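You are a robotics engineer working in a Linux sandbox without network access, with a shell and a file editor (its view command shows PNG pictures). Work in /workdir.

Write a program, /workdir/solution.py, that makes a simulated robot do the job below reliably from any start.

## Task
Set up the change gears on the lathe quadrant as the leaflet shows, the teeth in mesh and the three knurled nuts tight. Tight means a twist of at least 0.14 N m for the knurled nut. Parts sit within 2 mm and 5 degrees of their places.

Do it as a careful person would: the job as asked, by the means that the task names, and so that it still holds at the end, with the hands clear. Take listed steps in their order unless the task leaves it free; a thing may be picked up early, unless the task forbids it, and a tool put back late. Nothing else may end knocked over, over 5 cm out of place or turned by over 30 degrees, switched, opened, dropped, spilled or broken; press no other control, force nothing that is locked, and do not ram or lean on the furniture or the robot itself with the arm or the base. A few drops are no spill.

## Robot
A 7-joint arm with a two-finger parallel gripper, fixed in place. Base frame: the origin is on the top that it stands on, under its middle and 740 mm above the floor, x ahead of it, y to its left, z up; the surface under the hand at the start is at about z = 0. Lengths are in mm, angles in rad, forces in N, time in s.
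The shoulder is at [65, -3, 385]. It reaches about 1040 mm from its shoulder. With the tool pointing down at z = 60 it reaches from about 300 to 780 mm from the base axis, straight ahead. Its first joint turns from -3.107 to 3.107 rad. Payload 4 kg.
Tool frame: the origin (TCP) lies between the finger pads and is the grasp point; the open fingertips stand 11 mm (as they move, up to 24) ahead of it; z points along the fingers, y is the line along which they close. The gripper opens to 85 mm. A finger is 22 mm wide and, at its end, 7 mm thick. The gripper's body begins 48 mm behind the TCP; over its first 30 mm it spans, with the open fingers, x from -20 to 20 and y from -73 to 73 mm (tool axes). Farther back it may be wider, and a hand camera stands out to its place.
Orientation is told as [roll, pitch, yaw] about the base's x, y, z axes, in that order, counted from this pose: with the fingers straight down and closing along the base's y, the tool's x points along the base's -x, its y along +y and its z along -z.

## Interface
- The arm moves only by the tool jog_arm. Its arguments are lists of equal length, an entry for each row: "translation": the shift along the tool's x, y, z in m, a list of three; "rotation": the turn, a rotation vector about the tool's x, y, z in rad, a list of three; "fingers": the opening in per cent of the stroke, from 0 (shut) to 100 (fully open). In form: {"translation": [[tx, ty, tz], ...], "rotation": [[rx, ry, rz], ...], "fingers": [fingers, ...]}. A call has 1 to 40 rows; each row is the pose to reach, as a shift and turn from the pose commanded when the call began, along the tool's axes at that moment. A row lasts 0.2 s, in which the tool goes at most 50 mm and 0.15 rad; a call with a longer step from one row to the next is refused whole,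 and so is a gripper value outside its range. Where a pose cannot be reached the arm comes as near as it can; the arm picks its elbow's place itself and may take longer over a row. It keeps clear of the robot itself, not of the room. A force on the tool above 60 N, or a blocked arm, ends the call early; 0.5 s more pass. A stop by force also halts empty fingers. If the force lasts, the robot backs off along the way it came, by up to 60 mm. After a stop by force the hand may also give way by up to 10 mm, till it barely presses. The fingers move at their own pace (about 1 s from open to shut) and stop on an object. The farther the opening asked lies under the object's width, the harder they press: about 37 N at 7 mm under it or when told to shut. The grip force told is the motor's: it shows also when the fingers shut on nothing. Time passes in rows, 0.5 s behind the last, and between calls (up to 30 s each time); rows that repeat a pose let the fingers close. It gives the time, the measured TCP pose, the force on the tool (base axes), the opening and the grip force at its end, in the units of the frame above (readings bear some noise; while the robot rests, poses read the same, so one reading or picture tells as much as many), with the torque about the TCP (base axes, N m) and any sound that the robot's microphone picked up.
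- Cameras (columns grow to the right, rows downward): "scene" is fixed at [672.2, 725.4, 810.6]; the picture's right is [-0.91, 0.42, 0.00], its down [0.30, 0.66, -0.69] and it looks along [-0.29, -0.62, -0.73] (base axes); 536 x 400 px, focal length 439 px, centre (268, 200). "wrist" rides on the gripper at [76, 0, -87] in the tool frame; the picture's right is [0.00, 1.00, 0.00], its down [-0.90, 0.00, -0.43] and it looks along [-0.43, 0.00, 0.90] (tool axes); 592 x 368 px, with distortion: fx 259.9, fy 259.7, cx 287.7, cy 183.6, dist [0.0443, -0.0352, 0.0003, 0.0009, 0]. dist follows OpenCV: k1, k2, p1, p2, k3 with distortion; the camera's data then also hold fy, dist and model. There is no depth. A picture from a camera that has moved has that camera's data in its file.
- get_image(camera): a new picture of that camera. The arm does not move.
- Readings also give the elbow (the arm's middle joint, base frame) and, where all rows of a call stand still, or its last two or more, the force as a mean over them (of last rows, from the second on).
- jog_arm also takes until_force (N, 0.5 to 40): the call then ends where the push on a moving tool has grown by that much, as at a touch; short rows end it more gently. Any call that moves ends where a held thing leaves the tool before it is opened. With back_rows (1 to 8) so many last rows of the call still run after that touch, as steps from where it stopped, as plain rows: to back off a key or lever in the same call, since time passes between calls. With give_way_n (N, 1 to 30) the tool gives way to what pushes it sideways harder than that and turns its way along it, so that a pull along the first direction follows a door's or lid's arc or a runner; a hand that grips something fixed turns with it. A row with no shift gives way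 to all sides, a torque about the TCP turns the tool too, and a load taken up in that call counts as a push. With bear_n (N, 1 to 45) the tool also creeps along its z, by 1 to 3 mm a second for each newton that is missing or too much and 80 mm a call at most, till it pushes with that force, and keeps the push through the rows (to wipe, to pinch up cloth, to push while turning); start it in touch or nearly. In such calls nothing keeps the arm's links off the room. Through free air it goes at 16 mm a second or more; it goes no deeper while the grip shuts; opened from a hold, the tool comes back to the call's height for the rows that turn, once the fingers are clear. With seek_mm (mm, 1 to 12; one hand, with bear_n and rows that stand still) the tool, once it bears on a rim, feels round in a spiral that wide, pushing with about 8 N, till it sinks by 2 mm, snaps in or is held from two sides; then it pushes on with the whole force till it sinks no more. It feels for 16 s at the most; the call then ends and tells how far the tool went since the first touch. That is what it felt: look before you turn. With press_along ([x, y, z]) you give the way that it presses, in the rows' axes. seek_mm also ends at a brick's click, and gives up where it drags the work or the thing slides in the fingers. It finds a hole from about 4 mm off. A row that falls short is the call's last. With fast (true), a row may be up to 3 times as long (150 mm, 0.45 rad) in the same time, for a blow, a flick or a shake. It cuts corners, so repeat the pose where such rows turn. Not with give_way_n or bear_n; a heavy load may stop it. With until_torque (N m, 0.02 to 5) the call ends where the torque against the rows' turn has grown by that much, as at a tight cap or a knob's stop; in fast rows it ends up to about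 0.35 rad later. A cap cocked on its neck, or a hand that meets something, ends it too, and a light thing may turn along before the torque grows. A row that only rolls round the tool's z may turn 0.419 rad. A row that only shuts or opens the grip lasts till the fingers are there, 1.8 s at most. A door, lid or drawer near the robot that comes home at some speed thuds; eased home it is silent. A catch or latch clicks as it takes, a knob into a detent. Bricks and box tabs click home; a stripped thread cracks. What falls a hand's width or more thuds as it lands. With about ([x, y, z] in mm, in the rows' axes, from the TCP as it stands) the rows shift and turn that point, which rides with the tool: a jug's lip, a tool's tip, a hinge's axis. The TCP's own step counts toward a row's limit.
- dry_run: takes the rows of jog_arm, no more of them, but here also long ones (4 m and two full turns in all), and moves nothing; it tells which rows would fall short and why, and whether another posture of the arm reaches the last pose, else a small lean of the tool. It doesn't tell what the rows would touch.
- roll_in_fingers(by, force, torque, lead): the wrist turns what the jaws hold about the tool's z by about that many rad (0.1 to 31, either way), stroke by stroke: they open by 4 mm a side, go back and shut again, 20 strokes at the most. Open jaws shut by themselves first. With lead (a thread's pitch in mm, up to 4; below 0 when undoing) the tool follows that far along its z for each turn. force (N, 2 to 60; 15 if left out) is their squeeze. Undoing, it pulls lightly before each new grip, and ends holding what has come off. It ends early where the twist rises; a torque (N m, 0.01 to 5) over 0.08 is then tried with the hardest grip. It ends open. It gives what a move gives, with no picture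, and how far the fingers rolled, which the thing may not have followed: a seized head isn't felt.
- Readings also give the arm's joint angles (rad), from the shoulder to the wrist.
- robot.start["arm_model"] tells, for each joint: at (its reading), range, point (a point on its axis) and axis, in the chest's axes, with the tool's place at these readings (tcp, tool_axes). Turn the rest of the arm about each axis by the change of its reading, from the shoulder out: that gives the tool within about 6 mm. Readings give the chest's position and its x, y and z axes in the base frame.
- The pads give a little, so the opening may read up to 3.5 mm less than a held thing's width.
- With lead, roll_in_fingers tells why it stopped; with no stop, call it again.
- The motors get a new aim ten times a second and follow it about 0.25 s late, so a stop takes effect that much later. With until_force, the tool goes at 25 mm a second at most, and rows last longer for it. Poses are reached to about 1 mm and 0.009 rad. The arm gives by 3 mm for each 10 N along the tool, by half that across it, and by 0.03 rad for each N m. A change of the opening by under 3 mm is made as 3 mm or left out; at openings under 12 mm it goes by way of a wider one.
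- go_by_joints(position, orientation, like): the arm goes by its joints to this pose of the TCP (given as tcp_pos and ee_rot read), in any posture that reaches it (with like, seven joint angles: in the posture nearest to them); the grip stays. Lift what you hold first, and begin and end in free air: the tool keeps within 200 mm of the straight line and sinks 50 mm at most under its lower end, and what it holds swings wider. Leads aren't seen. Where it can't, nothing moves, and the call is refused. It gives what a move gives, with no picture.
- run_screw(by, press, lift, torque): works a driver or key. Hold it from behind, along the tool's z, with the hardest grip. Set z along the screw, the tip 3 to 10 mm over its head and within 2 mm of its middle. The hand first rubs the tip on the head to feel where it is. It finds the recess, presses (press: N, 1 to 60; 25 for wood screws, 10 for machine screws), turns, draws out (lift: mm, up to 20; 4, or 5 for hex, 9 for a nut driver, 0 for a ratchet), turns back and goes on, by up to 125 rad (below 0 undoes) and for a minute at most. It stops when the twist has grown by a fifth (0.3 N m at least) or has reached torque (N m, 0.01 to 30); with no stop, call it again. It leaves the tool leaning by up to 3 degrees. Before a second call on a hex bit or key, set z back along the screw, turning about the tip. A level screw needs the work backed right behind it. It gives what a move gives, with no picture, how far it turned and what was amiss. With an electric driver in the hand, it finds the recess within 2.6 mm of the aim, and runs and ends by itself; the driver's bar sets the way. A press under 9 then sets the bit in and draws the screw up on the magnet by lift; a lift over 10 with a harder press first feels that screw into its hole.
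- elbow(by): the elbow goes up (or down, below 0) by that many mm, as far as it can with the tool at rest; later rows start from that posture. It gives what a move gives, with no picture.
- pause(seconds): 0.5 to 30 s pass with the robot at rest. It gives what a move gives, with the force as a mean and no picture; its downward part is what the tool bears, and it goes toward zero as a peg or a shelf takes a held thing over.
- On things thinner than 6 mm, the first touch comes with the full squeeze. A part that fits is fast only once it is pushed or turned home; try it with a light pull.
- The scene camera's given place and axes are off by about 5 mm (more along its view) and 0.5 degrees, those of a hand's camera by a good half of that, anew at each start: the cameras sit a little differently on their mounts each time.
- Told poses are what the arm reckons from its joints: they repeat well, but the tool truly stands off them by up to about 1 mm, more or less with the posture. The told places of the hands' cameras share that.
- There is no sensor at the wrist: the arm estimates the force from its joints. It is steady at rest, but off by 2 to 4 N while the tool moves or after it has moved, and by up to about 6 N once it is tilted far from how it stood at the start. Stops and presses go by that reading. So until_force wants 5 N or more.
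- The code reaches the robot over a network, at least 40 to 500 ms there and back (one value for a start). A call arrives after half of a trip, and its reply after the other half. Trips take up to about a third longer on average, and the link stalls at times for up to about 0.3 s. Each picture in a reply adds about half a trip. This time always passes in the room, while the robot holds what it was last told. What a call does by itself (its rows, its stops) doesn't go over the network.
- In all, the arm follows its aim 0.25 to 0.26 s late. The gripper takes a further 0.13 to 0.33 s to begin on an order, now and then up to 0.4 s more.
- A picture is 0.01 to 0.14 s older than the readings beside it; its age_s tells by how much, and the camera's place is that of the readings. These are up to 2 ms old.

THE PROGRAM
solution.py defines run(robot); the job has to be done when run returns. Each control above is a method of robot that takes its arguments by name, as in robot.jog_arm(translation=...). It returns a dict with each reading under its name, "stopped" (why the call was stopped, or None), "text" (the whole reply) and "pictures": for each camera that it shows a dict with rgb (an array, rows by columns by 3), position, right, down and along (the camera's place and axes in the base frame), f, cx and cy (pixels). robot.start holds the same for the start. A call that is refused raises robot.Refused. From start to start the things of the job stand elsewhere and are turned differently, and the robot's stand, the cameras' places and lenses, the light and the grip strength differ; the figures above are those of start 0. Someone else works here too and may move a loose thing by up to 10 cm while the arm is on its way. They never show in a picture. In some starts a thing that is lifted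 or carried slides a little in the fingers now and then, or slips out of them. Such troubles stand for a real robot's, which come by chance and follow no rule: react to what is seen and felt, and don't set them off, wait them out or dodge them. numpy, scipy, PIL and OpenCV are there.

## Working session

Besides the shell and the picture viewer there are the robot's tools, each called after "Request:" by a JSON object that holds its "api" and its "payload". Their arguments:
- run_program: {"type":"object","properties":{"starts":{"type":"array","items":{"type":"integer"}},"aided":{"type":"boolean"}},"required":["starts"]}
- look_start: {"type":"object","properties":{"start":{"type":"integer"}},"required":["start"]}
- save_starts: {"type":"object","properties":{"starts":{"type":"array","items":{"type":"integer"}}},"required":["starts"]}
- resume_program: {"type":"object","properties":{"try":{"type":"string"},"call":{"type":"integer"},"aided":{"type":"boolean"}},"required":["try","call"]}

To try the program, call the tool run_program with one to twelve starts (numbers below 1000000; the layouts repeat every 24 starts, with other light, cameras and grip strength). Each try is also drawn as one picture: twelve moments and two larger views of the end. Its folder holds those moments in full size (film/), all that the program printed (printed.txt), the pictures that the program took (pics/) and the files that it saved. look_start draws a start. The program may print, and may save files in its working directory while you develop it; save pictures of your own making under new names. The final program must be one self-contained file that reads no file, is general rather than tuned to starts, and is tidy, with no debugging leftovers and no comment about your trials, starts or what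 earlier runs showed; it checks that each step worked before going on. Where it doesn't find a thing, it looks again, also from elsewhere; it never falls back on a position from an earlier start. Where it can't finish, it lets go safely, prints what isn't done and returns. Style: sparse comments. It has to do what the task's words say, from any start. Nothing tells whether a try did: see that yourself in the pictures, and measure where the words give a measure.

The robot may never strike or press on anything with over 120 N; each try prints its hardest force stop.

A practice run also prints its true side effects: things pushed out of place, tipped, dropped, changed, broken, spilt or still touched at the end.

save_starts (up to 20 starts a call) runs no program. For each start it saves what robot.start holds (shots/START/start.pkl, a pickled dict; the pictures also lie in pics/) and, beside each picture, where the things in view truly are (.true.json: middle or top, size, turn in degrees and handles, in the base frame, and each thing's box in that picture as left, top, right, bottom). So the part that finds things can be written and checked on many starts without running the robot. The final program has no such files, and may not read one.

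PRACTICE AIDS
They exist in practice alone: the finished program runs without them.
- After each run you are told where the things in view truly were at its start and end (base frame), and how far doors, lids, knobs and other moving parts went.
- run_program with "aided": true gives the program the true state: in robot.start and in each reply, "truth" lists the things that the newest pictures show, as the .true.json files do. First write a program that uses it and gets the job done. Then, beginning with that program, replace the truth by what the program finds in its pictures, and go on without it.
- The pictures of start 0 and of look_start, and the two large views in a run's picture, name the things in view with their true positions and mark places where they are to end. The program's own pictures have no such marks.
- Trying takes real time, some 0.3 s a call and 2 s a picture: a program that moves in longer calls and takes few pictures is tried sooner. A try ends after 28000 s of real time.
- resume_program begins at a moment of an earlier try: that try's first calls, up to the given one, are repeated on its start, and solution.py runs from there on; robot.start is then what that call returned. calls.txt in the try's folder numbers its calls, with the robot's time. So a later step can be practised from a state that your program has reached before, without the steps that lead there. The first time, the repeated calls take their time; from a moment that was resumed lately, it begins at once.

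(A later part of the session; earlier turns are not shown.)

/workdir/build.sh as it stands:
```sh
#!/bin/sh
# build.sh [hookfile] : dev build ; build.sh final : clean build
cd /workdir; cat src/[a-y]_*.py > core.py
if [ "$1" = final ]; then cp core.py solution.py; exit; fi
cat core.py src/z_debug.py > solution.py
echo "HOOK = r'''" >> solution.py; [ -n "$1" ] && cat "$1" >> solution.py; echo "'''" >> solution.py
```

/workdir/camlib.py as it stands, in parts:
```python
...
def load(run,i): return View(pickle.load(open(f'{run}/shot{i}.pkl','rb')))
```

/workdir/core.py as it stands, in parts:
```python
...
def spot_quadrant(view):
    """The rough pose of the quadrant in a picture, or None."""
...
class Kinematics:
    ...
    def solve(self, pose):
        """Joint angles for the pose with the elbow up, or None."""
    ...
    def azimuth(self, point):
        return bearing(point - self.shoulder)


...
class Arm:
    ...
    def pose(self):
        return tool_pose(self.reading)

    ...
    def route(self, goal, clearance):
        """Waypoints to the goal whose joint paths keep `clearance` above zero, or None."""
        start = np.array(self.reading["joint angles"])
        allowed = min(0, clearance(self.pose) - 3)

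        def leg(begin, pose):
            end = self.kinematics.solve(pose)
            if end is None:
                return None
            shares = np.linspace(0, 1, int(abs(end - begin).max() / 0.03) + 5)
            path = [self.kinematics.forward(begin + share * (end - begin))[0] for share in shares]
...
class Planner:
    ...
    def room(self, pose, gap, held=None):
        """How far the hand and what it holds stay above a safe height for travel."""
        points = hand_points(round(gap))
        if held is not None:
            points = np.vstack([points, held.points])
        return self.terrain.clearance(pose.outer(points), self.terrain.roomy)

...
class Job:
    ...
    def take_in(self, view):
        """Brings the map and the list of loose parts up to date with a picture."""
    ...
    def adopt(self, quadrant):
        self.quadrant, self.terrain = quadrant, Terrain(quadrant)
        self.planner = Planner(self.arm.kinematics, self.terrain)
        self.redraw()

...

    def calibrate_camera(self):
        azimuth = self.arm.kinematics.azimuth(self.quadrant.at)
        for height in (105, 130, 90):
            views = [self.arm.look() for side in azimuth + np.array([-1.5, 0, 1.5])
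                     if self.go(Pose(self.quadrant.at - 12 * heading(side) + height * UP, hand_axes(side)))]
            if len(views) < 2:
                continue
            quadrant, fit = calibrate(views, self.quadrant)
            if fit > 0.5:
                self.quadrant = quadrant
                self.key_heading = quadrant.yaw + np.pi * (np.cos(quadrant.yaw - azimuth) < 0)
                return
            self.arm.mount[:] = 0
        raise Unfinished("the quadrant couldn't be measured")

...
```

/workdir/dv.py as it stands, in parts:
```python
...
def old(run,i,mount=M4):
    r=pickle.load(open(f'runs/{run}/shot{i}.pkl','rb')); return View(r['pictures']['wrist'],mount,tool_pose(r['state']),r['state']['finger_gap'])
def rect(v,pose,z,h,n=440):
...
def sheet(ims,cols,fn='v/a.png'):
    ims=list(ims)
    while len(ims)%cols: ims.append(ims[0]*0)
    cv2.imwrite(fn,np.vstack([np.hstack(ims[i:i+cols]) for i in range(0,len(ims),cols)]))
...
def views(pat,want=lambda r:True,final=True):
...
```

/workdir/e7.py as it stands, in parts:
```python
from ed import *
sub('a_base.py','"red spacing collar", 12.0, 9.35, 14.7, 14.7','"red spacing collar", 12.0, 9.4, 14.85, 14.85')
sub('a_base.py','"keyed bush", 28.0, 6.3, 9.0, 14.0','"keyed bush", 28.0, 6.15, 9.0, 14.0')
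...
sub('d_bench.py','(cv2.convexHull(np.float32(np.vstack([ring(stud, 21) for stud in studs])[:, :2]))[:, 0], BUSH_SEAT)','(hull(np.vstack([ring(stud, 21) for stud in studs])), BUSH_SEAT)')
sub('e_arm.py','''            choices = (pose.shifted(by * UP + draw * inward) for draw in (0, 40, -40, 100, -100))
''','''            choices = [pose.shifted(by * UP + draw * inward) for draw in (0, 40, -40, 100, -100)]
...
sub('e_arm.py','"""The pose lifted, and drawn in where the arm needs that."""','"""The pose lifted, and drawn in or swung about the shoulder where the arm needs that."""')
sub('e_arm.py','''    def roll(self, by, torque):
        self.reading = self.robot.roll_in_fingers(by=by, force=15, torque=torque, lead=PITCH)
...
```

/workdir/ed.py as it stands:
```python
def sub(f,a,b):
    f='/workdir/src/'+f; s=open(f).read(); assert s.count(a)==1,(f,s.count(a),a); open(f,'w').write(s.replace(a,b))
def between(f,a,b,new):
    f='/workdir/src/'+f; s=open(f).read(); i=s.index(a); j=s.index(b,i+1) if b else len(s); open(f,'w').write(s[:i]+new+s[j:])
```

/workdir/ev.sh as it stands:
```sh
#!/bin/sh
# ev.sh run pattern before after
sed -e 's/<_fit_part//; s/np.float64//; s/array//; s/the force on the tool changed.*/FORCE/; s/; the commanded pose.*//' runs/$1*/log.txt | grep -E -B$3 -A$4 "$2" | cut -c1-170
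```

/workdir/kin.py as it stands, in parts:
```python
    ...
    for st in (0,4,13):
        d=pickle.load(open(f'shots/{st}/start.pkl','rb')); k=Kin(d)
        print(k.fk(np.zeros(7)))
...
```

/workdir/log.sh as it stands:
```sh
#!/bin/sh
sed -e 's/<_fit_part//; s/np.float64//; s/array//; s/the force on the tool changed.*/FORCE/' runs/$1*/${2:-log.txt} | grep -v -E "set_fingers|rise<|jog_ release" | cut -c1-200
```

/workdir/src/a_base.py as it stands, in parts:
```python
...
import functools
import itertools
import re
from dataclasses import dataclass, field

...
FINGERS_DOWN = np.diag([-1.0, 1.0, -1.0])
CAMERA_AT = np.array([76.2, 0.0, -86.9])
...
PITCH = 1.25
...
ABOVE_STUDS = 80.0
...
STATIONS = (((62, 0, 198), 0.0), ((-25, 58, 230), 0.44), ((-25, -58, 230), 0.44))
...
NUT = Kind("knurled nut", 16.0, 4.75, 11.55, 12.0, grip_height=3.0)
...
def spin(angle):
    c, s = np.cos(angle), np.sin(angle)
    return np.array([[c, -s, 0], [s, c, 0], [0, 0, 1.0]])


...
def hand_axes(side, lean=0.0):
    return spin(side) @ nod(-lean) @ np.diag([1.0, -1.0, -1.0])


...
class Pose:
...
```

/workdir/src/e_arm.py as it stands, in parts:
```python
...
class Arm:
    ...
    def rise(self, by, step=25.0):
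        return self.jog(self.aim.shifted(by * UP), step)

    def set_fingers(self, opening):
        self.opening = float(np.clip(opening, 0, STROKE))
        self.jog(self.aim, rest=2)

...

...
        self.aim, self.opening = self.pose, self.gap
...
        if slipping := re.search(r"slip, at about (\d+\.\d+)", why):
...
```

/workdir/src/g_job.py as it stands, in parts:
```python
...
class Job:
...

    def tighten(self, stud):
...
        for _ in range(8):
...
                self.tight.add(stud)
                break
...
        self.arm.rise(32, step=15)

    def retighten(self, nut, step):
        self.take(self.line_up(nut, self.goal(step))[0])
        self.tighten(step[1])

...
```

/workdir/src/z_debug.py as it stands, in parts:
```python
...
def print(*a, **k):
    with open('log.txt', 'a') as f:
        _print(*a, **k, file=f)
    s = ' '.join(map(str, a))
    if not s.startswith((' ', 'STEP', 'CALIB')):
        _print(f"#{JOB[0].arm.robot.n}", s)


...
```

Request:
{"api": "resume_program", "payload": {"try": "016_start7", "call": 407, "aided": true}}

```text
start 7: the program ran to its end; ended at 2094 s after 34 calls; force stops 0; side effects: none; picture: runs/017_start7/film.png
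truly, at the start (base frame, mm): keyed bush middle [717.0, 55.0, 14.0], turned -8.0 degrees; keyed bush middle [842.0, 337.0, 14.0], turned 78.0 degrees; keyed bush middle [715.0, 134.0, 14.0], turned 119.0 degrees; bright steel gear middle [349.0, 246.0, 6.0], turned 74.0 degrees; black iron gear middle [466.0, 347.0, 6.0], turned -44.0 degrees; yellow brass gear middle [271.0, 238.0, 6.0], turned 178.0 degrees; brown fiber gear middle [550.0, 160.0, 6.0], turned -54.0 degrees; red spacing collar middle [772.0, 88.0, 6.0], turned 146.0 degrees; red spacing collar middle [746.0, 203.0, 6.0], turned -130.0 degrees; knurled nut middle [671.0, 371.0, 8.0], turned 138.0 degrees; knurled nut middle [691.0, 231.0, 8.0], turned -47.0 degrees; knurled nut middle [826.0, 382.0, 8.0], turned -8.0 degrees; brass thumb nut middle [130.0, 360.0, 11.0], turned -90.0 degrees; change gear leaflet middle [460.0, 548.0, 133.0], turned 8.0 degrees; pump dowel middle [128.0, 275.0, 29.0], turned -90.0 degrees; hex drive shaft middle [80.0, 275.0, 53.0], turned 0.0 degrees
truly, at the end (base frame, mm): bright steel gear middle [484.0, 239.0, 36.0], turned 4.0 degrees; black iron gear middle [535.0, 250.0, 36.0], turned 0.0 degrees; yellow brass gear middle [535.0, 250.0, 48.0], turned 0.0 degrees; brown fiber gear middle [582.0, 235.0, 48.0], turned -5.0 degrees; red spacing collar middle [483.0, 239.0, 48.0], turned 3.0 degrees; knurled nut middle [535.0, 250.0, 63.0], turned 135.0 degrees; knurled nut middle [484.0, 239.0, 63.0], turned -43.0 degrees; knurled nut middle [582.0, 235.0, 63.0], turned 17.0 degrees; change gear leaflet middle [460.0, 548.0, 133.0], turned 8.0 degrees
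start None None  [581.7, 235.0, 85.1] [-0.07, -0.08, 0.26] [(25.0, [56.0, 72.0])] []
0.09 5.794 4 the twist at the wrist rose to the torque asked for [582.0, 235.8, 84.0] [-0.15, -0.02, 0.1] [(29.0, [55.0, 71.0])] []
0.09 0.0 2 the twist at the wrist rose to the torque asked for [582.0, 236.1, 84.0] [0.03, -0.03, 0.07] [(23.0, [55.0, 71.0])] []
0.14 0.017 2 the twist at the wrist rose to the torque asked for [582.0, 236.2, 83.9] [-0.09, 0.2, -0.1] [(19.0, [55.0, 71.0])] []
0.14 0.035 2 the twist at the wrist rose to the torque asked for [582.1, 236.3, 84.0] [-0.18, 0.06, -0.08] [(17.0, [55.0, 71.0])] []
0.2 0.035 2 the twist at the wrist rose to the torque asked for [582.2, 236.2, 83.9] [0.06, -0.1, -0.24] [(17.0, [55.0, 71.0])] []
0.2 0.0 2 the twist at the wrist rose to the torque asked for [582.2, 236.5, 83.7] [0.13, -0.09, 0.14] [(17.0, [55.0, 71.0])] []
0.25 0.524 2 the twist at the wrist rose to the torque asked for [583.0, 236.3, 83.5] [-0.53, -0.01, -0.2] [(17.0, [55.0, 71.0])] []
0.25 0.017 2 the twist at the wrist rose to the torque asked for [582.9, 236.0, 83.4] [-0.24, -0.14, 0.05] [(17.0, [55.0, 71.0])] []
0.25 0.384 2 the twist at the wrist rose to the torque asked for [582.4, 235.3, 83.9] [-0.11, 0.08, 0.17] [(17.0, [55.0, 71.0])] []
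0.35 9.006 4  [581.1, 233.5, 84.0] [-0.11, 0.03, 0.08] [(17.0, [55.0, 71.0])] []
0.35 6.423 8 it turns too hard, or the strokes slip, at about 0.32 N m [581.8, 235.2, 83.5] [-0.06, 0.11, 0.07] [(17.0, [55.0, 71.0])] []
0.5 9.006 4  [581.8, 235.2, 83.3] [-0.25, 0.08, 0.05] [(17.0, [55.0, 71.0])] []
0.5 3.491 4 it turns too hard, or the strokes slip, at about 0.30 N m [582.5, 234.7, 83.3] [-0.08, 0.09, 0.1] [(17.0, [55.0, 71.0])] []
0.7 6.423 7 it turns too hard, or the strokes slip, at about 0.31 N m [582.0, 235.0, 83.5] [-0.11, -0.34, 0.23] [(17.0, [55.0, 71.0])] []
1.0 9.006 9  [582.2, 234.7, 82.6] [-0.11, 0.13, 0.23] [(17.0, [55.0, 71.0])] []
1.5 9.006 5  [582.6, 235.4, 83.6] [-0.14, -0.29, 0.01] [(17.0, [55.0, 71.0])] []
```

```bash
cd /workdir && python3 - <<'E'
from ed import *
sub('a_base.py','NUT_TORQUE = 0.25','NUT_TORQUE, LEAST_TORQUE = 0.2, 0.17')
sub('a_base.py','import itertools\n','import itertools\nimport re\n')
between('e_arm.py','    def roll(self',None,'''    def screw_down(self):
        """Rolls the held nut some turns further; tells the twist at which it stopped, or 0."""
        self.reading = self.robot.roll_in_fingers(by=15.7, force=15, torque=NUT_TORQUE, lead=PITCH)
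        self.aim, self.opening = self.pose, self.gap
        why = self.reading["stopped"] or ""
        if slipping := re.search(r"slip, at about (\\d+\\.\\d+)", why):
            return float(slipping[1])
        return NUT_TORQUE * ("rose to the torque" in why)
''')
between('g_job.py','    def tighten(self, stud):','    def retighten','''    def tighten(self, stud):
        """Screws the held nut down until it has stood up to the twist three times."""
        self.held, stops = None, 0
        for _ in range(8):
            stops += self.arm.screw_down() >= LEAST_TORQUE
            if stops == 3:
                self.tight.add(stud)
                break
        self.arm.set_fingers(2 * NUT.reach + 12)
        self.arm.rise(32, step=15)

''')
E
sh build.sh; python3 -c "import core"
```

```text
(no output)
```

Request:
{"api": "run_program", "payload": {"starts": [10,11,12], "aided": true}}

```text
start 10: the program ran to its end; ended at 1305 s after 354 calls; force stops 0; side effects: none; picture: runs/018_start10/film.png
truly, at the start (base frame, mm): keyed bush middle [531.0, 113.0, 14.0], turned 159.0 degrees; keyed bush middle [436.0, 389.0, 14.0], turned 125.0 degrees; keyed bush middle [670.0, 121.0, 14.0], turned 13.0 degrees; bright steel gear middle [278.0, 214.0, 6.0], turned 167.0 degrees; black iron gear middle [376.0, 180.0, 6.0], turned 57.0 degrees; yellow brass gear middle [584.0, 349.0, 6.0], turned -36.0 degrees; brown fiber gear middle [689.0, 311.0, 6.0], turned 104.0 degrees; red spacing collar middle [835.0, 262.0, 6.0], turned -66.0 degrees; red spacing collar middle [745.0, 405.0, 6.0], turned 3.0 degrees; knurled nut middle [760.0, 241.0, 8.0], turned 12.0 degrees; knurled nut middle [608.0, 87.0, 8.0], turned 141.0 degrees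; knurled nut middle [757.0, 180.0, 8.0], turned 144.0 degrees; change gear leaflet middle [469.0, 552.0, 133.0], turned 2.0 degrees
truly, at the end (base frame, mm): bright steel gear middle [484.0, 239.0, 36.0], turned 4.0 degrees; black iron gear middle [535.0, 250.0, 36.0], turned 0.0 degrees; yellow brass gear middle [534.0, 250.0, 48.0], turned -1.0 degrees; brown fiber gear middle [582.0, 235.0, 48.0], turned 9.0 degrees; red spacing collar middle [484.0, 239.0, 48.0], turned 4.0 degrees; knurled nut middle [582.0, 235.0, 63.0], turned 9.0 degrees; knurled nut middle [484.0, 239.0, 63.0], turned 161.0 degrees; knurled nut middle [535.0, 250.0, 63.0], turned 158.0 degrees; change gear leaflet middle [469.0, 552.0, 133.0], turned 2.0 degrees; carbon vane middle [128.0, 189.0, 18.0], turned 0.0 degrees; carbon vane middle [128.0, 227.0, 18.0], turned 0.0 degrees; hex drive shaft middle [80.0, 275.0, 53.0], turned 0.0 degrees; carbon vane middle [80.0, 189.0, 18.0], turned 0.0 degrees; carbon vane middle [80.0, 227.0, 18.0], turned 0.0 degrees; vane holder middle [80.0, 235.0, 7.0], turned 0.0 degrees

start 11: the program ran to its end; ended at 1451 s after 364 calls; force stops 0; side effects: none; picture: runs/018_start11/film.png
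truly, at the start (base frame, mm): keyed bush middle [698.0, 325.0, 14.0], turned 138.0 degrees; keyed bush middle [780.0, 383.0, 14.0], turned -26.0 degrees; keyed bush middle [521.0, 134.0, 14.0], turned 79.0 degrees; bright steel gear middle [471.0, 334.0, 6.0], turned -62.0 degrees; black iron gear middle [326.0, 316.0, 6.0], turned 78.0 degrees; yellow brass gear middle [329.0, 403.0, 6.0], turned 84.0 degrees; brown fiber gear middle [454.0, 127.0, 6.0], turned 173.0 degrees; red spacing collar middle [720.0, 231.0, 6.0], turned 61.0 degrees; red spacing collar middle [614.0, 123.0, 6.0], turned -65.0 degrees; knurled nut middle [386.0, 387.0, 8.0], turned 101.0 degrees; knurled nut middle [828.0, 47.0, 8.0], turned -169.0 degrees; knurled nut middle [849.0, 363.0, 8.0], turned 133.0 degrees; brass thumb nut middle [130.0, 360.0, 11.0], turned -90.0 degrees; pump dowel middle [128.0, 275.0, 29.0], turned -90.0 degrees; hex drive shaft middle [80.0, 275.0, 53.0], turned 0.0 degrees; brass thumb nut middle [35.0, 360.0, 11.0], turned -90.0 degrees
truly, at the end (base frame, mm): bright steel gear middle [483.0, 239.0, 36.0], turned 2.0 degrees; black iron gear middle [535.0, 250.0, 36.0], turned 1.0 degrees; yellow brass gear middle [535.0, 250.0, 48.0], turned -3.0 degrees; brown fiber gear middle [582.0, 234.0, 48.0], turned 9.0 degrees; red spacing collar middle [484.0, 239.0, 48.0], turned 5.0 degrees; knurled nut middle [484.0, 239.0, 63.0], turned 82.0 degrees; knurled nut middle [582.0, 235.0, 63.0], turned -156.0 degrees; knurled nut middle [535.0, 250.0, 63.0], turned 135.0 degrees; change gear leaflet middle [558.0, 555.0, 133.0], turned -3.0 degrees; pump dowel middle [128.0, 275.0, 29.0], turned -90.0 degrees; hex drive shaft middle [80.0, 275.0, 53.0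], turned 0.0 degrees; vane holder middle [80.0, 235.0, 7.0], turned 0.0 degrees

start 12: the program ran to its end; ended at 1367 s after 354 calls; force stops 0; side effects: none; picture: runs/018_start12/film.png
truly, at the start (base frame, mm): keyed bush middle [341.0, 240.0, 14.0], turned 33.0 degrees; keyed bush middle [664.0, 105.0, 14.0], turned 14.0 degrees; keyed bush middle [712.0, 78.0, 14.0], turned -178.0 degrees; bright steel gear middle [537.0, 126.0, 6.0], turned -128.0 degrees; black iron gear middle [394.0, 311.0, 6.0], turned -94.0 degrees; yellow brass gear middle [360.0, 104.0, 6.0], turned -168.0 degrees; brown fiber gear middle [201.0, 386.0, 6.0], turned -21.0 degrees; red spacing collar middle [422.0, 419.0, 6.0], turned -92.0 degrees; red spacing collar middle [776.0, 406.0, 6.0], turned -45.0 degrees; knurled nut middle [597.0, 316.0, 8.0], turned 78.0 degrees; knurled nut middle [568.0, 404.0, 8.0], turned -129.0 degrees; knurled nut middle [874.0, 222.0, 8.0], turned 34.0 degrees; brass thumb nut middle [130.0, 360.0, 11.0], turned -90.0 degrees; change gear leaflet middle [553.0, 556.0, 133.0], turned 1.0 degrees; hex drive shaft middle [80.0, 275.0, 53.0], turned 0.0 degrees; vane holder middle [80.0, 235.0, 7.0], turned 0.0 degrees
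truly, at the end (base frame, mm): bright steel gear middle [483.0, 239.0, 36.0], turned 4.0 degrees; black iron gear middle [535.0, 250.0, 36.0], turned 0.0 degrees; yellow brass gear middle [535.0, 250.0, 48.0], turned -2.0 degrees; brown fiber gear middle [582.0, 235.0, 48.0], turned 8.0 degrees; red spacing collar middle [484.0, 239.0, 48.0], turned 4.0 degrees; knurled nut middle [484.0, 239.0, 63.0], turned 77.0 degrees; knurled nut middle [535.0, 250.0, 63.0], turned -142.0 degrees; knurled nut middle [582.0, 235.0, 63.0], turned 41.0 degrees; change gear leaflet middle [553.0, 556.0, 133.0], turned 1.0 degrees; vane holder middle [80.0, 235.0, 7.0], turned 0.0 degrees
#208 the brown fiber gear isn't where it was; trying again
```

```bash
cd /workdir; cat > sm.sh <<'E'
#!/bin/sh
# sm.sh RUN : roll results and inspection scores
for d in runs/$1*; do echo $d; grep "fingers rolled" $d/log.txt | sed -e 's/.*fingers rolled: \([0-9.]*\) strokes: [0-9]*/\1/; s/ stopped: the twist at.*/T/; s/ stopped: it turns too hard.*about/S/' | tr '\n' ' '; echo; grep height_above $d/log.txt | sed -e 's/.*\[ *//; s/\].*//; s/\.  */:/' | tr '\n' ' '; echo; done
E
sh sm.sh 018
```

```text
runs/018_start10
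15.708 15.708 6.51T 0.035T 0.035T 15.708 15.708 6.336T 0.035T 0.035T 15.708 12.741 9.128T 0.035T 0.035T 
0:0.66 0:0.65 0:0.62 -1:0.55 -1:0.67 -1:0.54 -1:0.5 -2:0.66 -1:0.62 0:0.67 -1:0.69 -1:0.69 
runs/018_start11
15.708 13.09 9.128T 0.035T 0.035T 15.708 15.708 6.336T 0.035T 0.576T 15.708 15.708 6.161T 0.035T 0.035T 
0:0.63 0:0.61 0:0.59 -2:0.51 -1:0.61 0:0.51 -2:0.51 -1:0.58 -1:0.56 0:0.63 -1:0.64 -1:0.63 
runs/018_start12
15.708 13.09 8.308T 0.035T 0.035T 15.708 15.708 5.969T 0.017T 0.0T 15.708 12.741 9.006T 0.035T 0.0T 
0:0.64 0:0.62 0:0.59 -2:0.5 -1:0.61 0:0.52 -2:0.49 -2:0.55 0:0.55 -1:0.62 -1:0.65 -1:0.63 
```

Request:
{"api": "run_program", "payload": {"starts": [13,14,15,16], "aided": true}}

```text
start 13: the program ran to its end; ended at 1582 s after 410 calls; force stops 0; side effects: none; picture: runs/019_start13/film.png
truly, at the start (base frame, mm): keyed bush middle [208.0, 422.0, 14.0], turned -151.0 degrees; keyed bush middle [529.0, 302.0, 14.0], turned 60.0 degrees; keyed bush middle [158.0, 293.0, 14.0], turned -164.0 degrees; bright steel gear middle [558.0, 413.0, 6.0], turned -167.0 degrees; black iron gear middle [668.0, 378.0, 6.0], turned -123.0 degrees; yellow brass gear middle [432.0, 237.0, 6.0], turned -145.0 degrees; brown fiber gear middle [344.0, 390.0, 6.0], turned -164.0 degrees; red spacing collar middle [177.0, 210.0, 6.0], turned 69.0 degrees; red spacing collar middle [68.0, 279.0, 6.0], turned -95.0 degrees; knurled nut middle [598.0, 281.0, 8.0], turned 161.0 degrees; knurled nut middle [544.0, 241.0, 8.0], turned 38.0 degrees; knurled nut middle [320.0, 224.0, 8.0], turned 83.0 degrees
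truly, at the end (base frame, mm): bright steel gear middle [466.0, 311.0, 36.0], turned 2.0 degrees; black iron gear middle [415.0, 300.0, 36.0], turned 1.0 degrees; yellow brass gear middle [415.0, 300.0, 48.0], turned -1.0 degrees; brown fiber gear middle [368.0, 316.0, 48.0], turned 1.0 degrees; red spacing collar middle [466.0, 311.0, 48.0], turned 0.0 degrees; knurled nut middle [368.0, 315.0, 63.0], turned -176.0 degrees; knurled nut middle [466.0, 311.0, 63.0], turned 47.0 degrees; knurled nut middle [415.0, 300.0, 63.0], turned 82.0 degrees; change gear leaflet middle [446.0, 37.0, 133.0], turned 179.0 degrees
#24 found no way there; trying again

start 14: the program ran to its end; ended at 1590 s after 451 calls; force stops 0; side effects: none; picture: runs/019_start14/film.png
truly, at the start (base frame, mm): keyed bush middle [495.0, 556.0, 14.0], turned 0.0 degrees; keyed bush middle [381.0, 699.0, 14.0], turned -2.0 degrees; keyed bush middle [426.0, 797.0, 14.0], turned 54.0 degrees; bright steel gear middle [133.0, 613.0, 6.0], turned -84.0 degrees; black iron gear middle [109.0, 378.0, 6.0], turned 173.0 degrees; yellow brass gear middle [341.0, 403.0, 6.0], turned -19.0 degrees; brown fiber gear middle [244.0, 663.0, 6.0], turned -111.0 degrees; red spacing collar middle [381.0, 549.0, 6.0], turned 26.0 degrees; red spacing collar middle [419.0, 448.0, 6.0], turned -168.0 degrees; knurled nut middle [370.0, 614.0, 8.0], turned 57.0 degrees; knurled nut middle [521.0, 694.0, 8.0], turned 116.0 degrees; knurled nut middle [575.0, 669.0, 8.0], turned -159.0 degrees
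truly, at the end (base frame, mm): bright steel gear middle [244.0, 511.0, 36.0], turned 47.0 degrees; black iron gear middle [272.0, 555.0, 36.0], turned 46.0 degrees; yellow brass gear middle [272.0, 555.0, 48.0], turned 48.0 degrees; brown fiber gear middle [316.0, 577.0, 48.0], turned 36.0 degrees; red spacing collar middle [244.0, 511.0, 48.0], turned 47.0 degrees; knurled nut middle [244.0, 511.0, 63.0], turned 64.0 degrees; knurled nut middle [272.0, 555.0, 63.0], turned 129.0 degrees; knurled nut middle [316.0, 578.0, 63.0], turned -150.0 degrees; change gear leaflet middle [75.0, 784.0, 133.0], turned 44.0 degrees; pump dowel middle [-33.0, 285.0, 29.0], turned -45.0 degrees; brass thumb nut middle [-92.0, 346.0, 11.0], turned -45.0 degrees; hex drive shaft middle [-67.0, 251.0, 53.0], turned 45.0 degrees; vane holder middle [-39.0, 223.0, 7.0], turned 45.0 degrees
#65 the keyed bush isn't in the fingers; trying again
#98 the keyed bush isn't in the fingers; trying again
#301 found no way there; trying again

start 15: the program ran to its end; ended at 1381 s after 350 calls; force stops 0; side effects: none; picture: runs/019_start15/film.png
truly, at the start (base frame, mm): keyed bush middle [594.0, 97.0, 14.0], turned 1.0 degrees; keyed bush middle [691.0, 318.0, 14.0], turned 37.0 degrees; keyed bush middle [754.0, 119.0, 14.0], turned -160.0 degrees; bright steel gear middle [439.0, 272.0, 6.0], turned 3.0 degrees; black iron gear middle [383.0, 101.0, 6.0], turned -5.0 degrees; yellow brass gear middle [701.0, 218.0, 6.0], turned -163.0 degrees; brown fiber gear middle [268.0, 285.0, 6.0], turned -146.0 degrees; red spacing collar middle [930.0, 301.0, 6.0], turned 94.0 degrees; red spacing collar middle [649.0, 391.0, 6.0], turned -166.0 degrees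; knurled nut middle [532.0, 150.0, 8.0], turned -136.0 degrees; knurled nut middle [529.0, 336.0, 8.0], turned -53.0 degrees; knurled nut middle [793.0, 246.0, 8.0], turned -21.0 degrees; pump dowel middle [178.0, 275.0, 29.0], turned -90.0 degrees; hex drive shaft middle [130.0, 275.0, 53.0], turned 0.0 degrees; vane holder middle [130.0, 235.0, 7.0], turned 0.0 degrees; brass thumb nut middle [180.0, 360.0, 11.0], turned -90.0 degrees
truly, at the end (base frame, mm): bright steel gear middle [534.0, 239.0, 36.0], turned 4.0 degrees; black iron gear middle [585.0, 250.0, 36.0], turned 0.0 degrees; yellow brass gear middle [585.0, 250.0, 48.0], turned 0.0 degrees; brown fiber gear middle [632.0, 235.0, 48.0], turned 7.0 degrees; red spacing collar middle [534.0, 239.0, 48.0], turned 4.0 degrees; knurled nut middle [534.0, 239.0, 63.0], turned -123.0 degrees; knurled nut middle [585.0, 250.0, 63.0], turned -63.0 degrees; knurled nut middle [632.0, 235.0, 63.0], turned -13.0 degrees; pump dowel middle [178.0, 275.0, 29.0], turned -90.0 degrees; change gear leaflet middle [693.0, 549.0, 133.0], turned 8.0 degrees; brass thumb nut middle [180.0, 360.0, 11.0], turned -90.0 degrees; vane holder middle [130.0, 235.0, 7.0], turned 0.0 degrees

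start 16: the program ran to its end; ended at 1350 s after 348 calls; force stops 0; side effects: none; picture: runs/019_start16/film.png
truly, at the start (base frame, mm): keyed bush middle [672.0, 353.0, 14.0], turned -100.0 degrees; keyed bush middle [861.0, 266.0, 14.0], turned -44.0 degrees; keyed bush middle [967.0, 247.0, 14.0], turned -63.0 degrees; bright steel gear middle [497.0, 388.0, 6.0], turned -112.0 degrees; black iron gear middle [393.0, 114.0, 6.0], turned 137.0 degrees; yellow brass gear middle [493.0, 127.0, 6.0], turned -167.0 degrees; brown fiber gear middle [359.0, 344.0, 6.0], turned 8.0 degrees; red spacing collar middle [738.0, 179.0, 6.0], turned 173.0 degrees; red spacing collar middle [652.0, 119.0, 6.0], turned 49.0 degrees; knurled nut middle [598.0, 386.0, 8.0], turned 141.0 degrees; knurled nut middle [687.0, 50.0, 8.0], turned -66.0 degrees; knurled nut middle [717.0, 260.0, 8.0], turned 40.0 degrees; hex drive shaft middle [130.0, 275.0, 53.0], turned 0.0 degrees; brass thumb nut middle [180.0, 360.0, 11.0], turned -90.0 degrees; brass thumb nut middle [85.0, 360.0, 11.0], turned -90.0 degrees; pump dowel middle [178.0, 275.0, 29.0], turned -90.0 degrees
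truly, at the end (base frame, mm): bright steel gear middle [534.0, 239.0, 36.0], turned 2.0 degrees; black iron gear middle [585.0, 250.0, 36.0], turned 1.0 degrees; yellow brass gear middle [585.0, 250.0, 48.0], turned -2.0 degrees; brown fiber gear middle [632.0, 235.0, 48.0], turned 7.0 degrees; red spacing collar middle [534.0, 239.0, 48.0], turned 0.0 degrees; knurled nut middle [585.0, 250.0, 63.0], turned 133.0 degrees; knurled nut middle [632.0, 235.0, 63.0], turned -49.0 degrees; knurled nut middle [534.0, 239.0, 63.0], turned 46.0 degrees; change gear leaflet middle [528.0, 581.0, 133.0], turned 0.0 degrees; brass thumb nut middle [180.0, 360.0, 11.0], turned -90.0 degrees; vane holder middle [130.0, 235.0, 7.0], turned 0.0 degrees
```

```bash
cd /workdir; sh sm.sh 019; ./ev.sh 019_start13 "found no way" 7 8; ./ev.sh 019_start14 "found no way" 7 8; grep -c REFUSED runs/01[89]*/log.txt
```

```text
runs/019_start13
15.708 12.915 8.762T 0.017T 0.0T 15.708 15.708 5.69T 0.017T 0.0T 15.708 15.708 6.144T 0.035T 0.017T 
0:0.58 0:0.64 0:0.64 -1:0.49 -1:0.61 -1:0.46 -2:0.5 -1:0.54 -1:0.58 -1:0.59 -1:0.63 -1:0.6 
runs/019_start14
15.708 15.708 5.969T 0.035T 0.0T 15.708 12.741 8.762T 0.017T 0.0T 15.708 15.708 5.62T 0.017T 0.0T 
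0:0.63 -3:0.32 -2:0.32 0:0.6 0:0.58 -2:0.43 -1:0.59 0:0.5 -2:0.48 -2:0.54 -1:0.54 -1:0.61 -2:0.61 -1:0.61 
runs/019_start15
15.708 15.708 5.969T 0.017T 0.035T 15.708 12.741 8.762T 0.017T 0.035T 15.708 15.708 5.794T 0.0T 0.035T 
1:0.64 0:0.65 0:0.62 -2:0.52 -1:0.65 0:0.53 -2:0.49 -2:0.62 -1:0.56 -1:0.64 -1:0.65 -1:0.67 
runs/019_start16
15.708 12.915 8.762T 0.017T 0.017T 15.708 15.708 5.794T 0.017T 0.0T 15.708 15.708 5.794T 0.017T 0.017T 
0:0.64 0:0.63 0:0.62 -2:0.51 -1:0.61 0:0.52 -2:0.48 -2:0.6 0:0.55 0:0.61 -1:0.63 -1:0.65 
  #18 65s go_b go<travel<look_around [357.4 251.9 118.7] f[-0.1  2.5  1.9] g85.3
STEP ('keyed bush', 'left', 26.0) 57
  #20 74s go_b go<look_at<examine [356.8 252.1 168.6] f[-0.2  2.5  0.9] g85.3
  #21 76s go_b go<look_at<examine [501.7 304.6  63.1] f[-1.1  1.5  1.1] g85.3
   measure keyed bush [529.45 301.58   0.  ] 58.9 0.6 0.19 (([ 0.45, -0.42]), (-1.1))
  #23 79s jog_ rise<travel<line_up<pick [500.8 304.2 124.2] f[-0.2  2.1  1.6] g85.3
  #24 81s jog_ rise<travel<line_up<pick [500.5 304.1 184.1] f[0.9 0.9 1.4] g85.3
found no way there; trying again
  #25 83s go_b go<look_at<examine [497.9 305.9  64.2] f[-0.8  1.7  3.8] g85.3
   measure keyed bush [529.21 301.52   0.  ] 57.9 0.63 0.16 (([ 0.21, -0.48]), (-2.1))
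  #27 91s go_b go<travel<line_up [529.  301.1  78.1] f[ 0.4 -0.2  0.3] g85.3
   measure keyed bush [529.28 301.2    0.  ] 56.9 0.67 0.48 (([ 0.28, -0.8 ]), (-3.1))
  #29 93s jog_ take<pick [529.1 301.   78. ] f[ 0.9 -0.8  0.1] g34.4
  #30 96s jog_ take<pick [529.1 301.   36.2] f[-0.7 -0.3  1.3] g34.4
  #31 98s jog_ set_fingers<take<pick [529.3 301.1  36.2] f[-0.8 -0.5  1.3] g18.1
  #32 99s jog_ pick [529.1 301.   77.9] f[ 1.7 -0.1 -0.5] g18.1
  #293 693s go_b go<look_at<survey [411.4 845.7 134.7] f[ 0.2  0.7 -1.1] g85.0
  #295 698s go_b go<look_at<survey [221.1 622.6 139.2] f[ 0.5 -0.8 -1.7] g85.0
  #297 701s go_b go<look_at<examine [346.5 489.9 113.4] f[ 0.9  0.1 -2.1] g85.0
  #298 702s go_b go<look_at<examine [346.4 490.7  63.8] f[ 0.2  0.2 -0.8] g85.0
   measure red spacing collar [380.43 548.99   0.  ] 26.1 0.6 0.67 (([-0.57, -0.01]), (0.1))
  #300 705s jog_ rise<travel<line_up<pick [345.8 490.1 123.8] f[ 2.1  0.7 -1.5] g85.0
  #301 707s jog_ rise<travel<line_up<pick [346.2 490.3 183.8] f[ 2.4  0.8 -2.2] g85.0
found no way there; trying again
  #302 713s go_b go<look_at<examine [385.4 517.   63.2] f[ 1.3  0.4 -0.6] g85.0
   measure red spacing collar [380.24 549.07   0.  ] 26.3 0.58 0.57 (([-0.76,  0.07]), (0.3))
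  #304 717s go_b go<travel<line_up [380.2 548.6 117. ] f[0.1 0.1 0.8] g85.0
  #305 718s go_b go<travel<line_up [379.9 549.3  66.4] f[0.4 1.8 1. ] g85.0
   measure red spacing collar [380.31 549.33   0.  ] 25.0 0.64 0.77 (([-0.69,  0.33]), (-1.0))
  #307 720s jog_ take<pick [379.9 549.2  66.7] f[0.2 1.4 0.5] g46.4
  #308 723s jog_ take<pick [380.6 549.3  25.1] f[ 1.5 -0.2  1.3] g46.4
  #309 725s jog_ set_fingers<take<pick [380.5 549.2  24.9] f[ 1.5 -0.2  1.5] g30.0
runs/018_start10/log.txt:0
runs/018_start11/log.txt:0
runs/018_start12/log.txt:0
runs/019_start13/log.txt:0
runs/019_start14/log.txt:0
runs/019_start15/log.txt:0
runs/019_start16/log.txt:0
```

Request:
{"api": "run_program", "payload": {"starts": [17,18,19,20], "aided": true}}

```text
start 17: the program ran to its end; ended at 62 s after 20 calls; force stops 0; side effects: none; picture: runs/020_start17/film.png
truly, at the start (base frame, mm): keyed bush middle [622.0, -180.0, 14.0], turned 33.0 degrees; keyed bush middle [645.0, -121.0, 14.0], turned 69.0 degrees; keyed bush middle [687.0, -161.0, 14.0], turned 176.0 degrees; bright steel gear middle [343.0, 207.0, 6.0], turned 104.0 degrees; black iron gear middle [296.0, -127.0, 6.0], turned -148.0 degrees; yellow brass gear middle [373.0, 11.0, 6.0], turned -49.0 degrees; brown fiber gear middle [467.0, 75.0, 6.0], turned 53.0 degrees; red spacing collar middle [523.0, -94.0, 6.0], turned -93.0 degrees; red spacing collar middle [458.0, -417.0, 6.0], turned -111.0 degrees; knurled nut middle [738.0, -222.0, 8.0], turned 142.0 degrees; knurled nut middle [385.0, -69.0, 8.0], turned 121.0 degrees; knurled nut middle [527.0, 25.0, 8.0], turned 120.0 degrees
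truly, at the end (base frame, mm): keyed bush middle [622.0, -180.0, 14.0], turned 33.0 degrees; keyed bush middle [645.0, -121.0, 14.0], turned 69.0 degrees; keyed bush middle [687.0, -161.0, 14.0], turned 176.0 degrees; bright steel gear middle [343.0, 207.0, 6.0], turned 104.0 degrees; black iron gear middle [296.0, -127.0, 6.0], turned -148.0 degrees; yellow brass gear middle [373.0, 11.0, 6.0], turned -49.0 degrees; brown fiber gear middle [467.0, 75.0, 6.0], turned 53.0 degrees; red spacing collar middle [523.0, -94.0, 6.0], turned -93.0 degrees; red spacing collar middle [458.0, -417.0, 6.0], turned -111.0 degrees; knurled nut middle [738.0, -222.0, 8.0], turned 142.0 degrees; knurled nut middle [385.0, -69.0, 8.0], turned 121.0 degrees; knurled nut middle [527.0, 25.0, 8.0], turned 120.0 degrees; change gear leaflet middle [630.0, 160.0, 133.0], turned -41.0 degrees; pump dowel middle [214.0, 175.0, 29.0], turned -135.0 degrees; brass thumb nut middle [276.0, 233.0, 11.0], turned -135.0 degrees; hex drive shaft middle [180.0, 209.0, 53.0], turned -45.0 degrees
#19 Stopped: found no way there. Not fitted: keyed bush (left stud), keyed bush (middle stud), keyed bush (right stud), black iron gear (middle stud), bright steel gear (left stud), red spacing collar (right stud), yellow brass gear (middle stud), brown fiber gear (right stud), red spacing collar (left stud), knurled nut (left stud), knurled nut (middle stud), knurled nut (right stud).

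start 18: the program ran to its end; ended at 61 s after 22 calls; force stops 0; side effects: none; picture: runs/020_start18/film.png
truly, at the start (base frame, mm): keyed bush middle [243.0, -166.0, 14.0], turned 22.0 degrees; keyed bush middle [523.0, 63.0, 14.0], turned -172.0 degrees; keyed bush middle [412.0, 203.0, 14.0], turned 22.0 degrees; bright steel gear middle [674.0, 155.0, 6.0], turned 153.0 degrees; black iron gear middle [427.0, -81.0, 6.0], turned 47.0 degrees; yellow brass gear middle [479.0, 316.0, 6.0], turned 13.0 degrees; brown fiber gear middle [569.0, 210.0, 6.0], turned -34.0 degrees; red spacing collar middle [349.0, -264.0, 6.0], turned 56.0 degrees; red spacing collar middle [147.0, -37.0, 6.0], turned 76.0 degrees; knurled nut middle [339.0, -75.0, 8.0], turned -50.0 degrees; knurled nut middle [204.0, -95.0, 8.0], turned -152.0 degrees; knurled nut middle [503.0, -42.0, 8.0], turned 79.0 degrees; carbon vane middle [680.0, 412.0, 18.0], turned -135.0 degrees
truly, at the end (base frame, mm): keyed bush middle [243.0, -166.0, 14.0], turned 22.0 degrees; keyed bush middle [523.0, 63.0, 14.0], turned -172.0 degrees; keyed bush middle [412.0, 203.0, 14.0], turned 22.0 degrees; bright steel gear middle [674.0, 155.0, 6.0], turned 153.0 degrees; black iron gear middle [427.0, -81.0, 6.0], turned 47.0 degrees; yellow brass gear middle [479.0, 316.0, 6.0], turned 13.0 degrees; brown fiber gear middle [569.0, 210.0, 6.0], turned -34.0 degrees; red spacing collar middle [349.0, -264.0, 6.0], turned 56.0 degrees; red spacing collar middle [147.0, -37.0, 6.0], turned 76.0 degrees; knurled nut middle [339.0, -75.0, 8.0], turned -50.0 degrees; knurled nut middle [204.0, -95.0, 8.0], turned -152.0 degrees; knurled nut middle [503.0, -42.0, 8.0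], turned 79.0 degrees; change gear leaflet middle [666.0, -115.0, 133.0], turned -128.0 degrees
#21 Stopped: found no way there. Not fitted: keyed bush (left stud), keyed bush (middle stud), keyed bush (right stud), black iron gear (middle stud), bright steel gear (left stud), red spacing collar (right stud), yellow brass gear (middle stud), brown fiber gear (right stud), red spacing collar (left stud), knurled nut (left stud), knurled nut (middle stud), knurled nut (right stud).

start 19: the program ran to its end; ended at 1540 s after 384 calls; force stops 0; side effects: none; picture: runs/020_start19/film.png
truly, at the start (base frame, mm): keyed bush middle [77.0, 456.0, 14.0], turned -55.0 degrees; keyed bush middle [157.0, 440.0, 14.0], turned -151.0 degrees; keyed bush middle [402.0, 420.0, 14.0], turned -116.0 degrees; bright steel gear middle [101.0, 384.0, 6.0], turned 148.0 degrees; black iron gear middle [363.0, 291.0, 6.0], turned 177.0 degrees; yellow brass gear middle [-53.0, 404.0, 6.0], turned -119.0 degrees; brown fiber gear middle [236.0, 396.0, 6.0], turned 53.0 degrees; red spacing collar middle [305.0, 619.0, 6.0], turned -90.0 degrees; red spacing collar middle [279.0, 458.0, 6.0], turned 79.0 degrees; knurled nut middle [400.0, 642.0, 8.0], turned -125.0 degrees; knurled nut middle [388.0, 492.0, 8.0], turned -132.0 degrees; knurled nut middle [191.0, 554.0, 8.0], turned 1.0 degrees
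truly, at the end (base frame, mm): bright steel gear middle [208.0, 476.0, 36.0], turned 51.0 degrees; black iron gear middle [237.0, 520.0, 36.0], turned 43.0 degrees; yellow brass gear middle [236.0, 520.0, 48.0], turned 42.0 degrees; brown fiber gear middle [281.0, 542.0, 48.0], turned 41.0 degrees; red spacing collar middle [208.0, 476.0, 48.0], turned 50.0 degrees; knurled nut middle [237.0, 520.0, 63.0], turned -108.0 degrees; knurled nut middle [208.0, 476.0, 63.0], turned -115.0 degrees; knurled nut middle [281.0, 542.0, 63.0], turned -56.0 degrees; change gear leaflet middle [-24.0, 690.0, 133.0], turned 40.0 degrees; pump dowel middle [-69.0, 250.0, 29.0], turned -45.0 degrees; brass thumb nut middle [-127.0, 311.0, 11.0], turned -45.0 degrees; hex drive shaft middle [-103.0, 216.0, 53.0], turned 45.0 degrees; vane holder middle [-74.0, 187.0, 7.0], turned 45.0 degrees

start 20: the program ran to its end; ended at 1508 s after 379 calls; force stops 0; side effects: none; picture: runs/020_start20/film.png
truly, at the start (base frame, mm): keyed bush middle [363.0, 355.0, 14.0], turned -173.0 degrees; keyed bush middle [658.0, 238.0, 14.0], turned 34.0 degrees; keyed bush middle [631.0, 412.0, 14.0], turned -116.0 degrees; bright steel gear middle [384.0, 145.0, 6.0], turned -151.0 degrees; black iron gear middle [498.0, 143.0, 6.0], turned 80.0 degrees; yellow brass gear middle [260.0, 152.0, 6.0], turned 143.0 degrees; brown fiber gear middle [545.0, 317.0, 6.0], turned 83.0 degrees; red spacing collar middle [433.0, 366.0, 6.0], turned 177.0 degrees; red spacing collar middle [798.0, 201.0, 6.0], turned -101.0 degrees; knurled nut middle [894.0, 254.0, 8.0], turned -142.0 degrees; knurled nut middle [734.0, 47.0, 8.0], turned 103.0 degrees; knurled nut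 middle [744.0, 242.0, 8.0], turned -166.0 degrees
truly, at the end (base frame, mm): bright steel gear middle [484.0, 239.0, 36.0], turned 2.0 degrees; black iron gear middle [535.0, 250.0, 36.0], turned 2.0 degrees; yellow brass gear middle [535.0, 250.0, 48.0], turned -1.0 degrees; brown fiber gear middle [582.0, 234.0, 48.0], turned -7.0 degrees; red spacing collar middle [484.0, 239.0, 48.0], turned 1.0 degrees; knurled nut middle [535.0, 250.0, 63.0], turned -130.0 degrees; knurled nut middle [582.0, 235.0, 63.0], turned 123.0 degrees; knurled nut middle [484.0, 239.0, 63.0], turned -154.0 degrees; carbon vane middle [128.0, 189.0, 18.0], turned 0.0 degrees; carbon vane middle [128.0, 227.0, 18.0], turned 0.0 degrees; pump dowel middle [128.0, 275.0, 29.0], turned -90.0 degrees; change gear leaflet middle [531.0, 576.0, 133.0], turned -2.0 degrees; hex drive shaft middle [80.0, 275.0, 53.0], turned 0.0 degrees; carbon vane middle [80.0, 189.0, 18.0], turned 0.0 degrees; carbon vane middle [80.0, 227.0, 18.0], turned 0.0 degrees; vane holder middle [80.0, 235.0, 7.0], turned 0.0 degrees
```

```bash
cd /workdir && sh log.sh 020_start17 | tail -9 | cut -c1-140; sh log.sh 020_start18 | tail -8 | cut -c1-140; cat > rb.py <<'E'
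from dv import *
class R:
    def __init__(s,start): s.start=start
    class Refused(Exception): pass
def rebuild(run,st,upto=10**9):
    start=pickle.load(open(f'shots/{st}/start.pkl','rb'))
    job=Job(R(start)); V=list(views(run,lambda r:r['n']<=upto))
    job.adopt(V[-1].q)
    for v in V:
        if 'calibrate_camera' in v.r['stack'] or 'look_around' in v.r['stack'] or 'insert' in v.r['stack'] or 'line_up' in v.r['stack']: continue
        if v.tool is None:
            rough=spot_quadrant(v)
            if rough is None: continue
            v.mount+=job.quadrant.at-rough.at
        job.take_in(v)
    az=job.arm.kinematics.azimuth(job.quadrant.at); job.key_heading=job.quadrant.yaw+np.pi*(np.cos(job.quadrant.yaw-az)<0)
    return job,V
def put(job,pose,gap=85):
    job.arm.reading={'tcp_pos':pose.at,'ee_rot':Rotation.from_matrix(pose.axes@FINGERS_DOWN).as_euler('xyz'),'finger_gap':gap,'joint angles':job.arm.kinematics.solve(pose)}
def tmap(job):
    h=job.terrain.tight[200:700,150:600].T[::-1]
    return cv2.applyColorMap(np.uint8(np.sqrt(np.clip(h,0,300)/300)*255),cv2.COLORMAP_VIRIDIS)
E
cat > t17.py <<'E'
from rb import *
ims=[]
for st in (17,18):
    job,V=rebuild(f'020_start{st}',st); ims.append(tmap(job))
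    print(st,job.quadrant.at,np.degrees([job.quadrant.yaw,job.key_heading,job.arm.kinematics.azimuth(job.quadrant.at)]))
    for place,lean in STATIONS:
        axes=hand_axes(job.key_heading,lean); p=Pose(job.quadrant.at+spin(job.key_heading)@place-axes@CAMERA_AT,axes)
        print(job.arm.kinematics.solve(p),job.planner.room(p,85))
sheet(ims,2)
E
python3 t17.py
```

```text
  #4 18s go_b go<look_at<survey [334.7  10.7 328.8] f[ 3.3 -0.9 -2.3] g85.1
  #6 27s go_b go<look_at<survey [ 679.7 -316.   329.4] f[ 1.6  0.3 -0.7] g85.1
  #8 33s go_b go<calibrate_camera [ 477.4 -128.1  105.4] f[ 3.5 -0.9 -1.3] g85.1
  #10 39s go_b go<calibrate_camera [ 463.  -136.2  104.8] f[ 2.5  0.3 -1. ] g85.1
  #12 44s go_b go<calibrate_camera [ 469.3 -151.2  104.4] f[ 1.8 -0.5 -0.9] g85.1
CALIB [ 476.94 -138.15    0.  ] -44.66488195023422 [-0.33 -2.52  2.91] [ 4.65  0.42 -0.01]
  #14 52s go_b go<travel<look_around [ 466.9 -128.4  111.4] f[ 3.4 -0.2 -1.3] g85.1
  #16 57s go_b go<travel<look_around [477.4 -57.2 119.3] f[ 4.   0.6 -0.2] g85.1
Stopped: found no way there. Not fitted: keyed bush (left stud), keyed bush (middle stud), keyed bush (right stud), black iron gear (middle 
  #8 19s go_b go<look_at<survey [585.2 220.2 328.8] f[-0.2  0.2  0.8] g85.2
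  #10 28s go_b go<look_at<survey [ 217.3 -165.7  328.9] f[0.3 0.  1.4] g85.2
  #12 40s go_b go<calibrate_camera [426.6 102.4 105. ] f[ 0.8 -0.3  0.2] g85.2
  #14 46s go_b go<calibrate_camera [419.2  88.5 104.8] f[-1.5 -0.5  0.5] g85.2
  #16 52s go_b go<calibrate_camera [432.6  79.5 104.4] f[0.1 0.  0.2] g85.2
CALIB [427.58  88.72   0.  ] -135.05851153440457 [-3.01  0.99  1.36] [-1.96  0.09 -0.26]
  #18 56s go_b go<travel<look_around [417.1  78.7 111.1] f[-0.6  0.   0.2] g85.2
Stopped: found no way there. Not fitted: keyed bush (left stud), keyed bush (middle stud), keyed bush (right stud), black iron gear (middle 
17 [ 476.94 -138.15    0.  ] [-44.66 -44.66 -18.33]
[-0.31  0.73 -0.    1.93  0.    0.48 -0.47] 65.09095413045382
[ 0.11  0.69  0.    2.27 -1.26 -0.35  0.41] 30.27470655149324
None 30.27470655149324
18 [427.58  88.72   0.  ] [-135.06   44.94   13.55]
[ 0.21  0.66 -0.    2.13  0.    0.35  0.57] 65.09095413045382
None 30.27470655149324
[-0.31  0.68 -0.    2.39  1.25 -0.41 -0.17] 32.617373609356235
```

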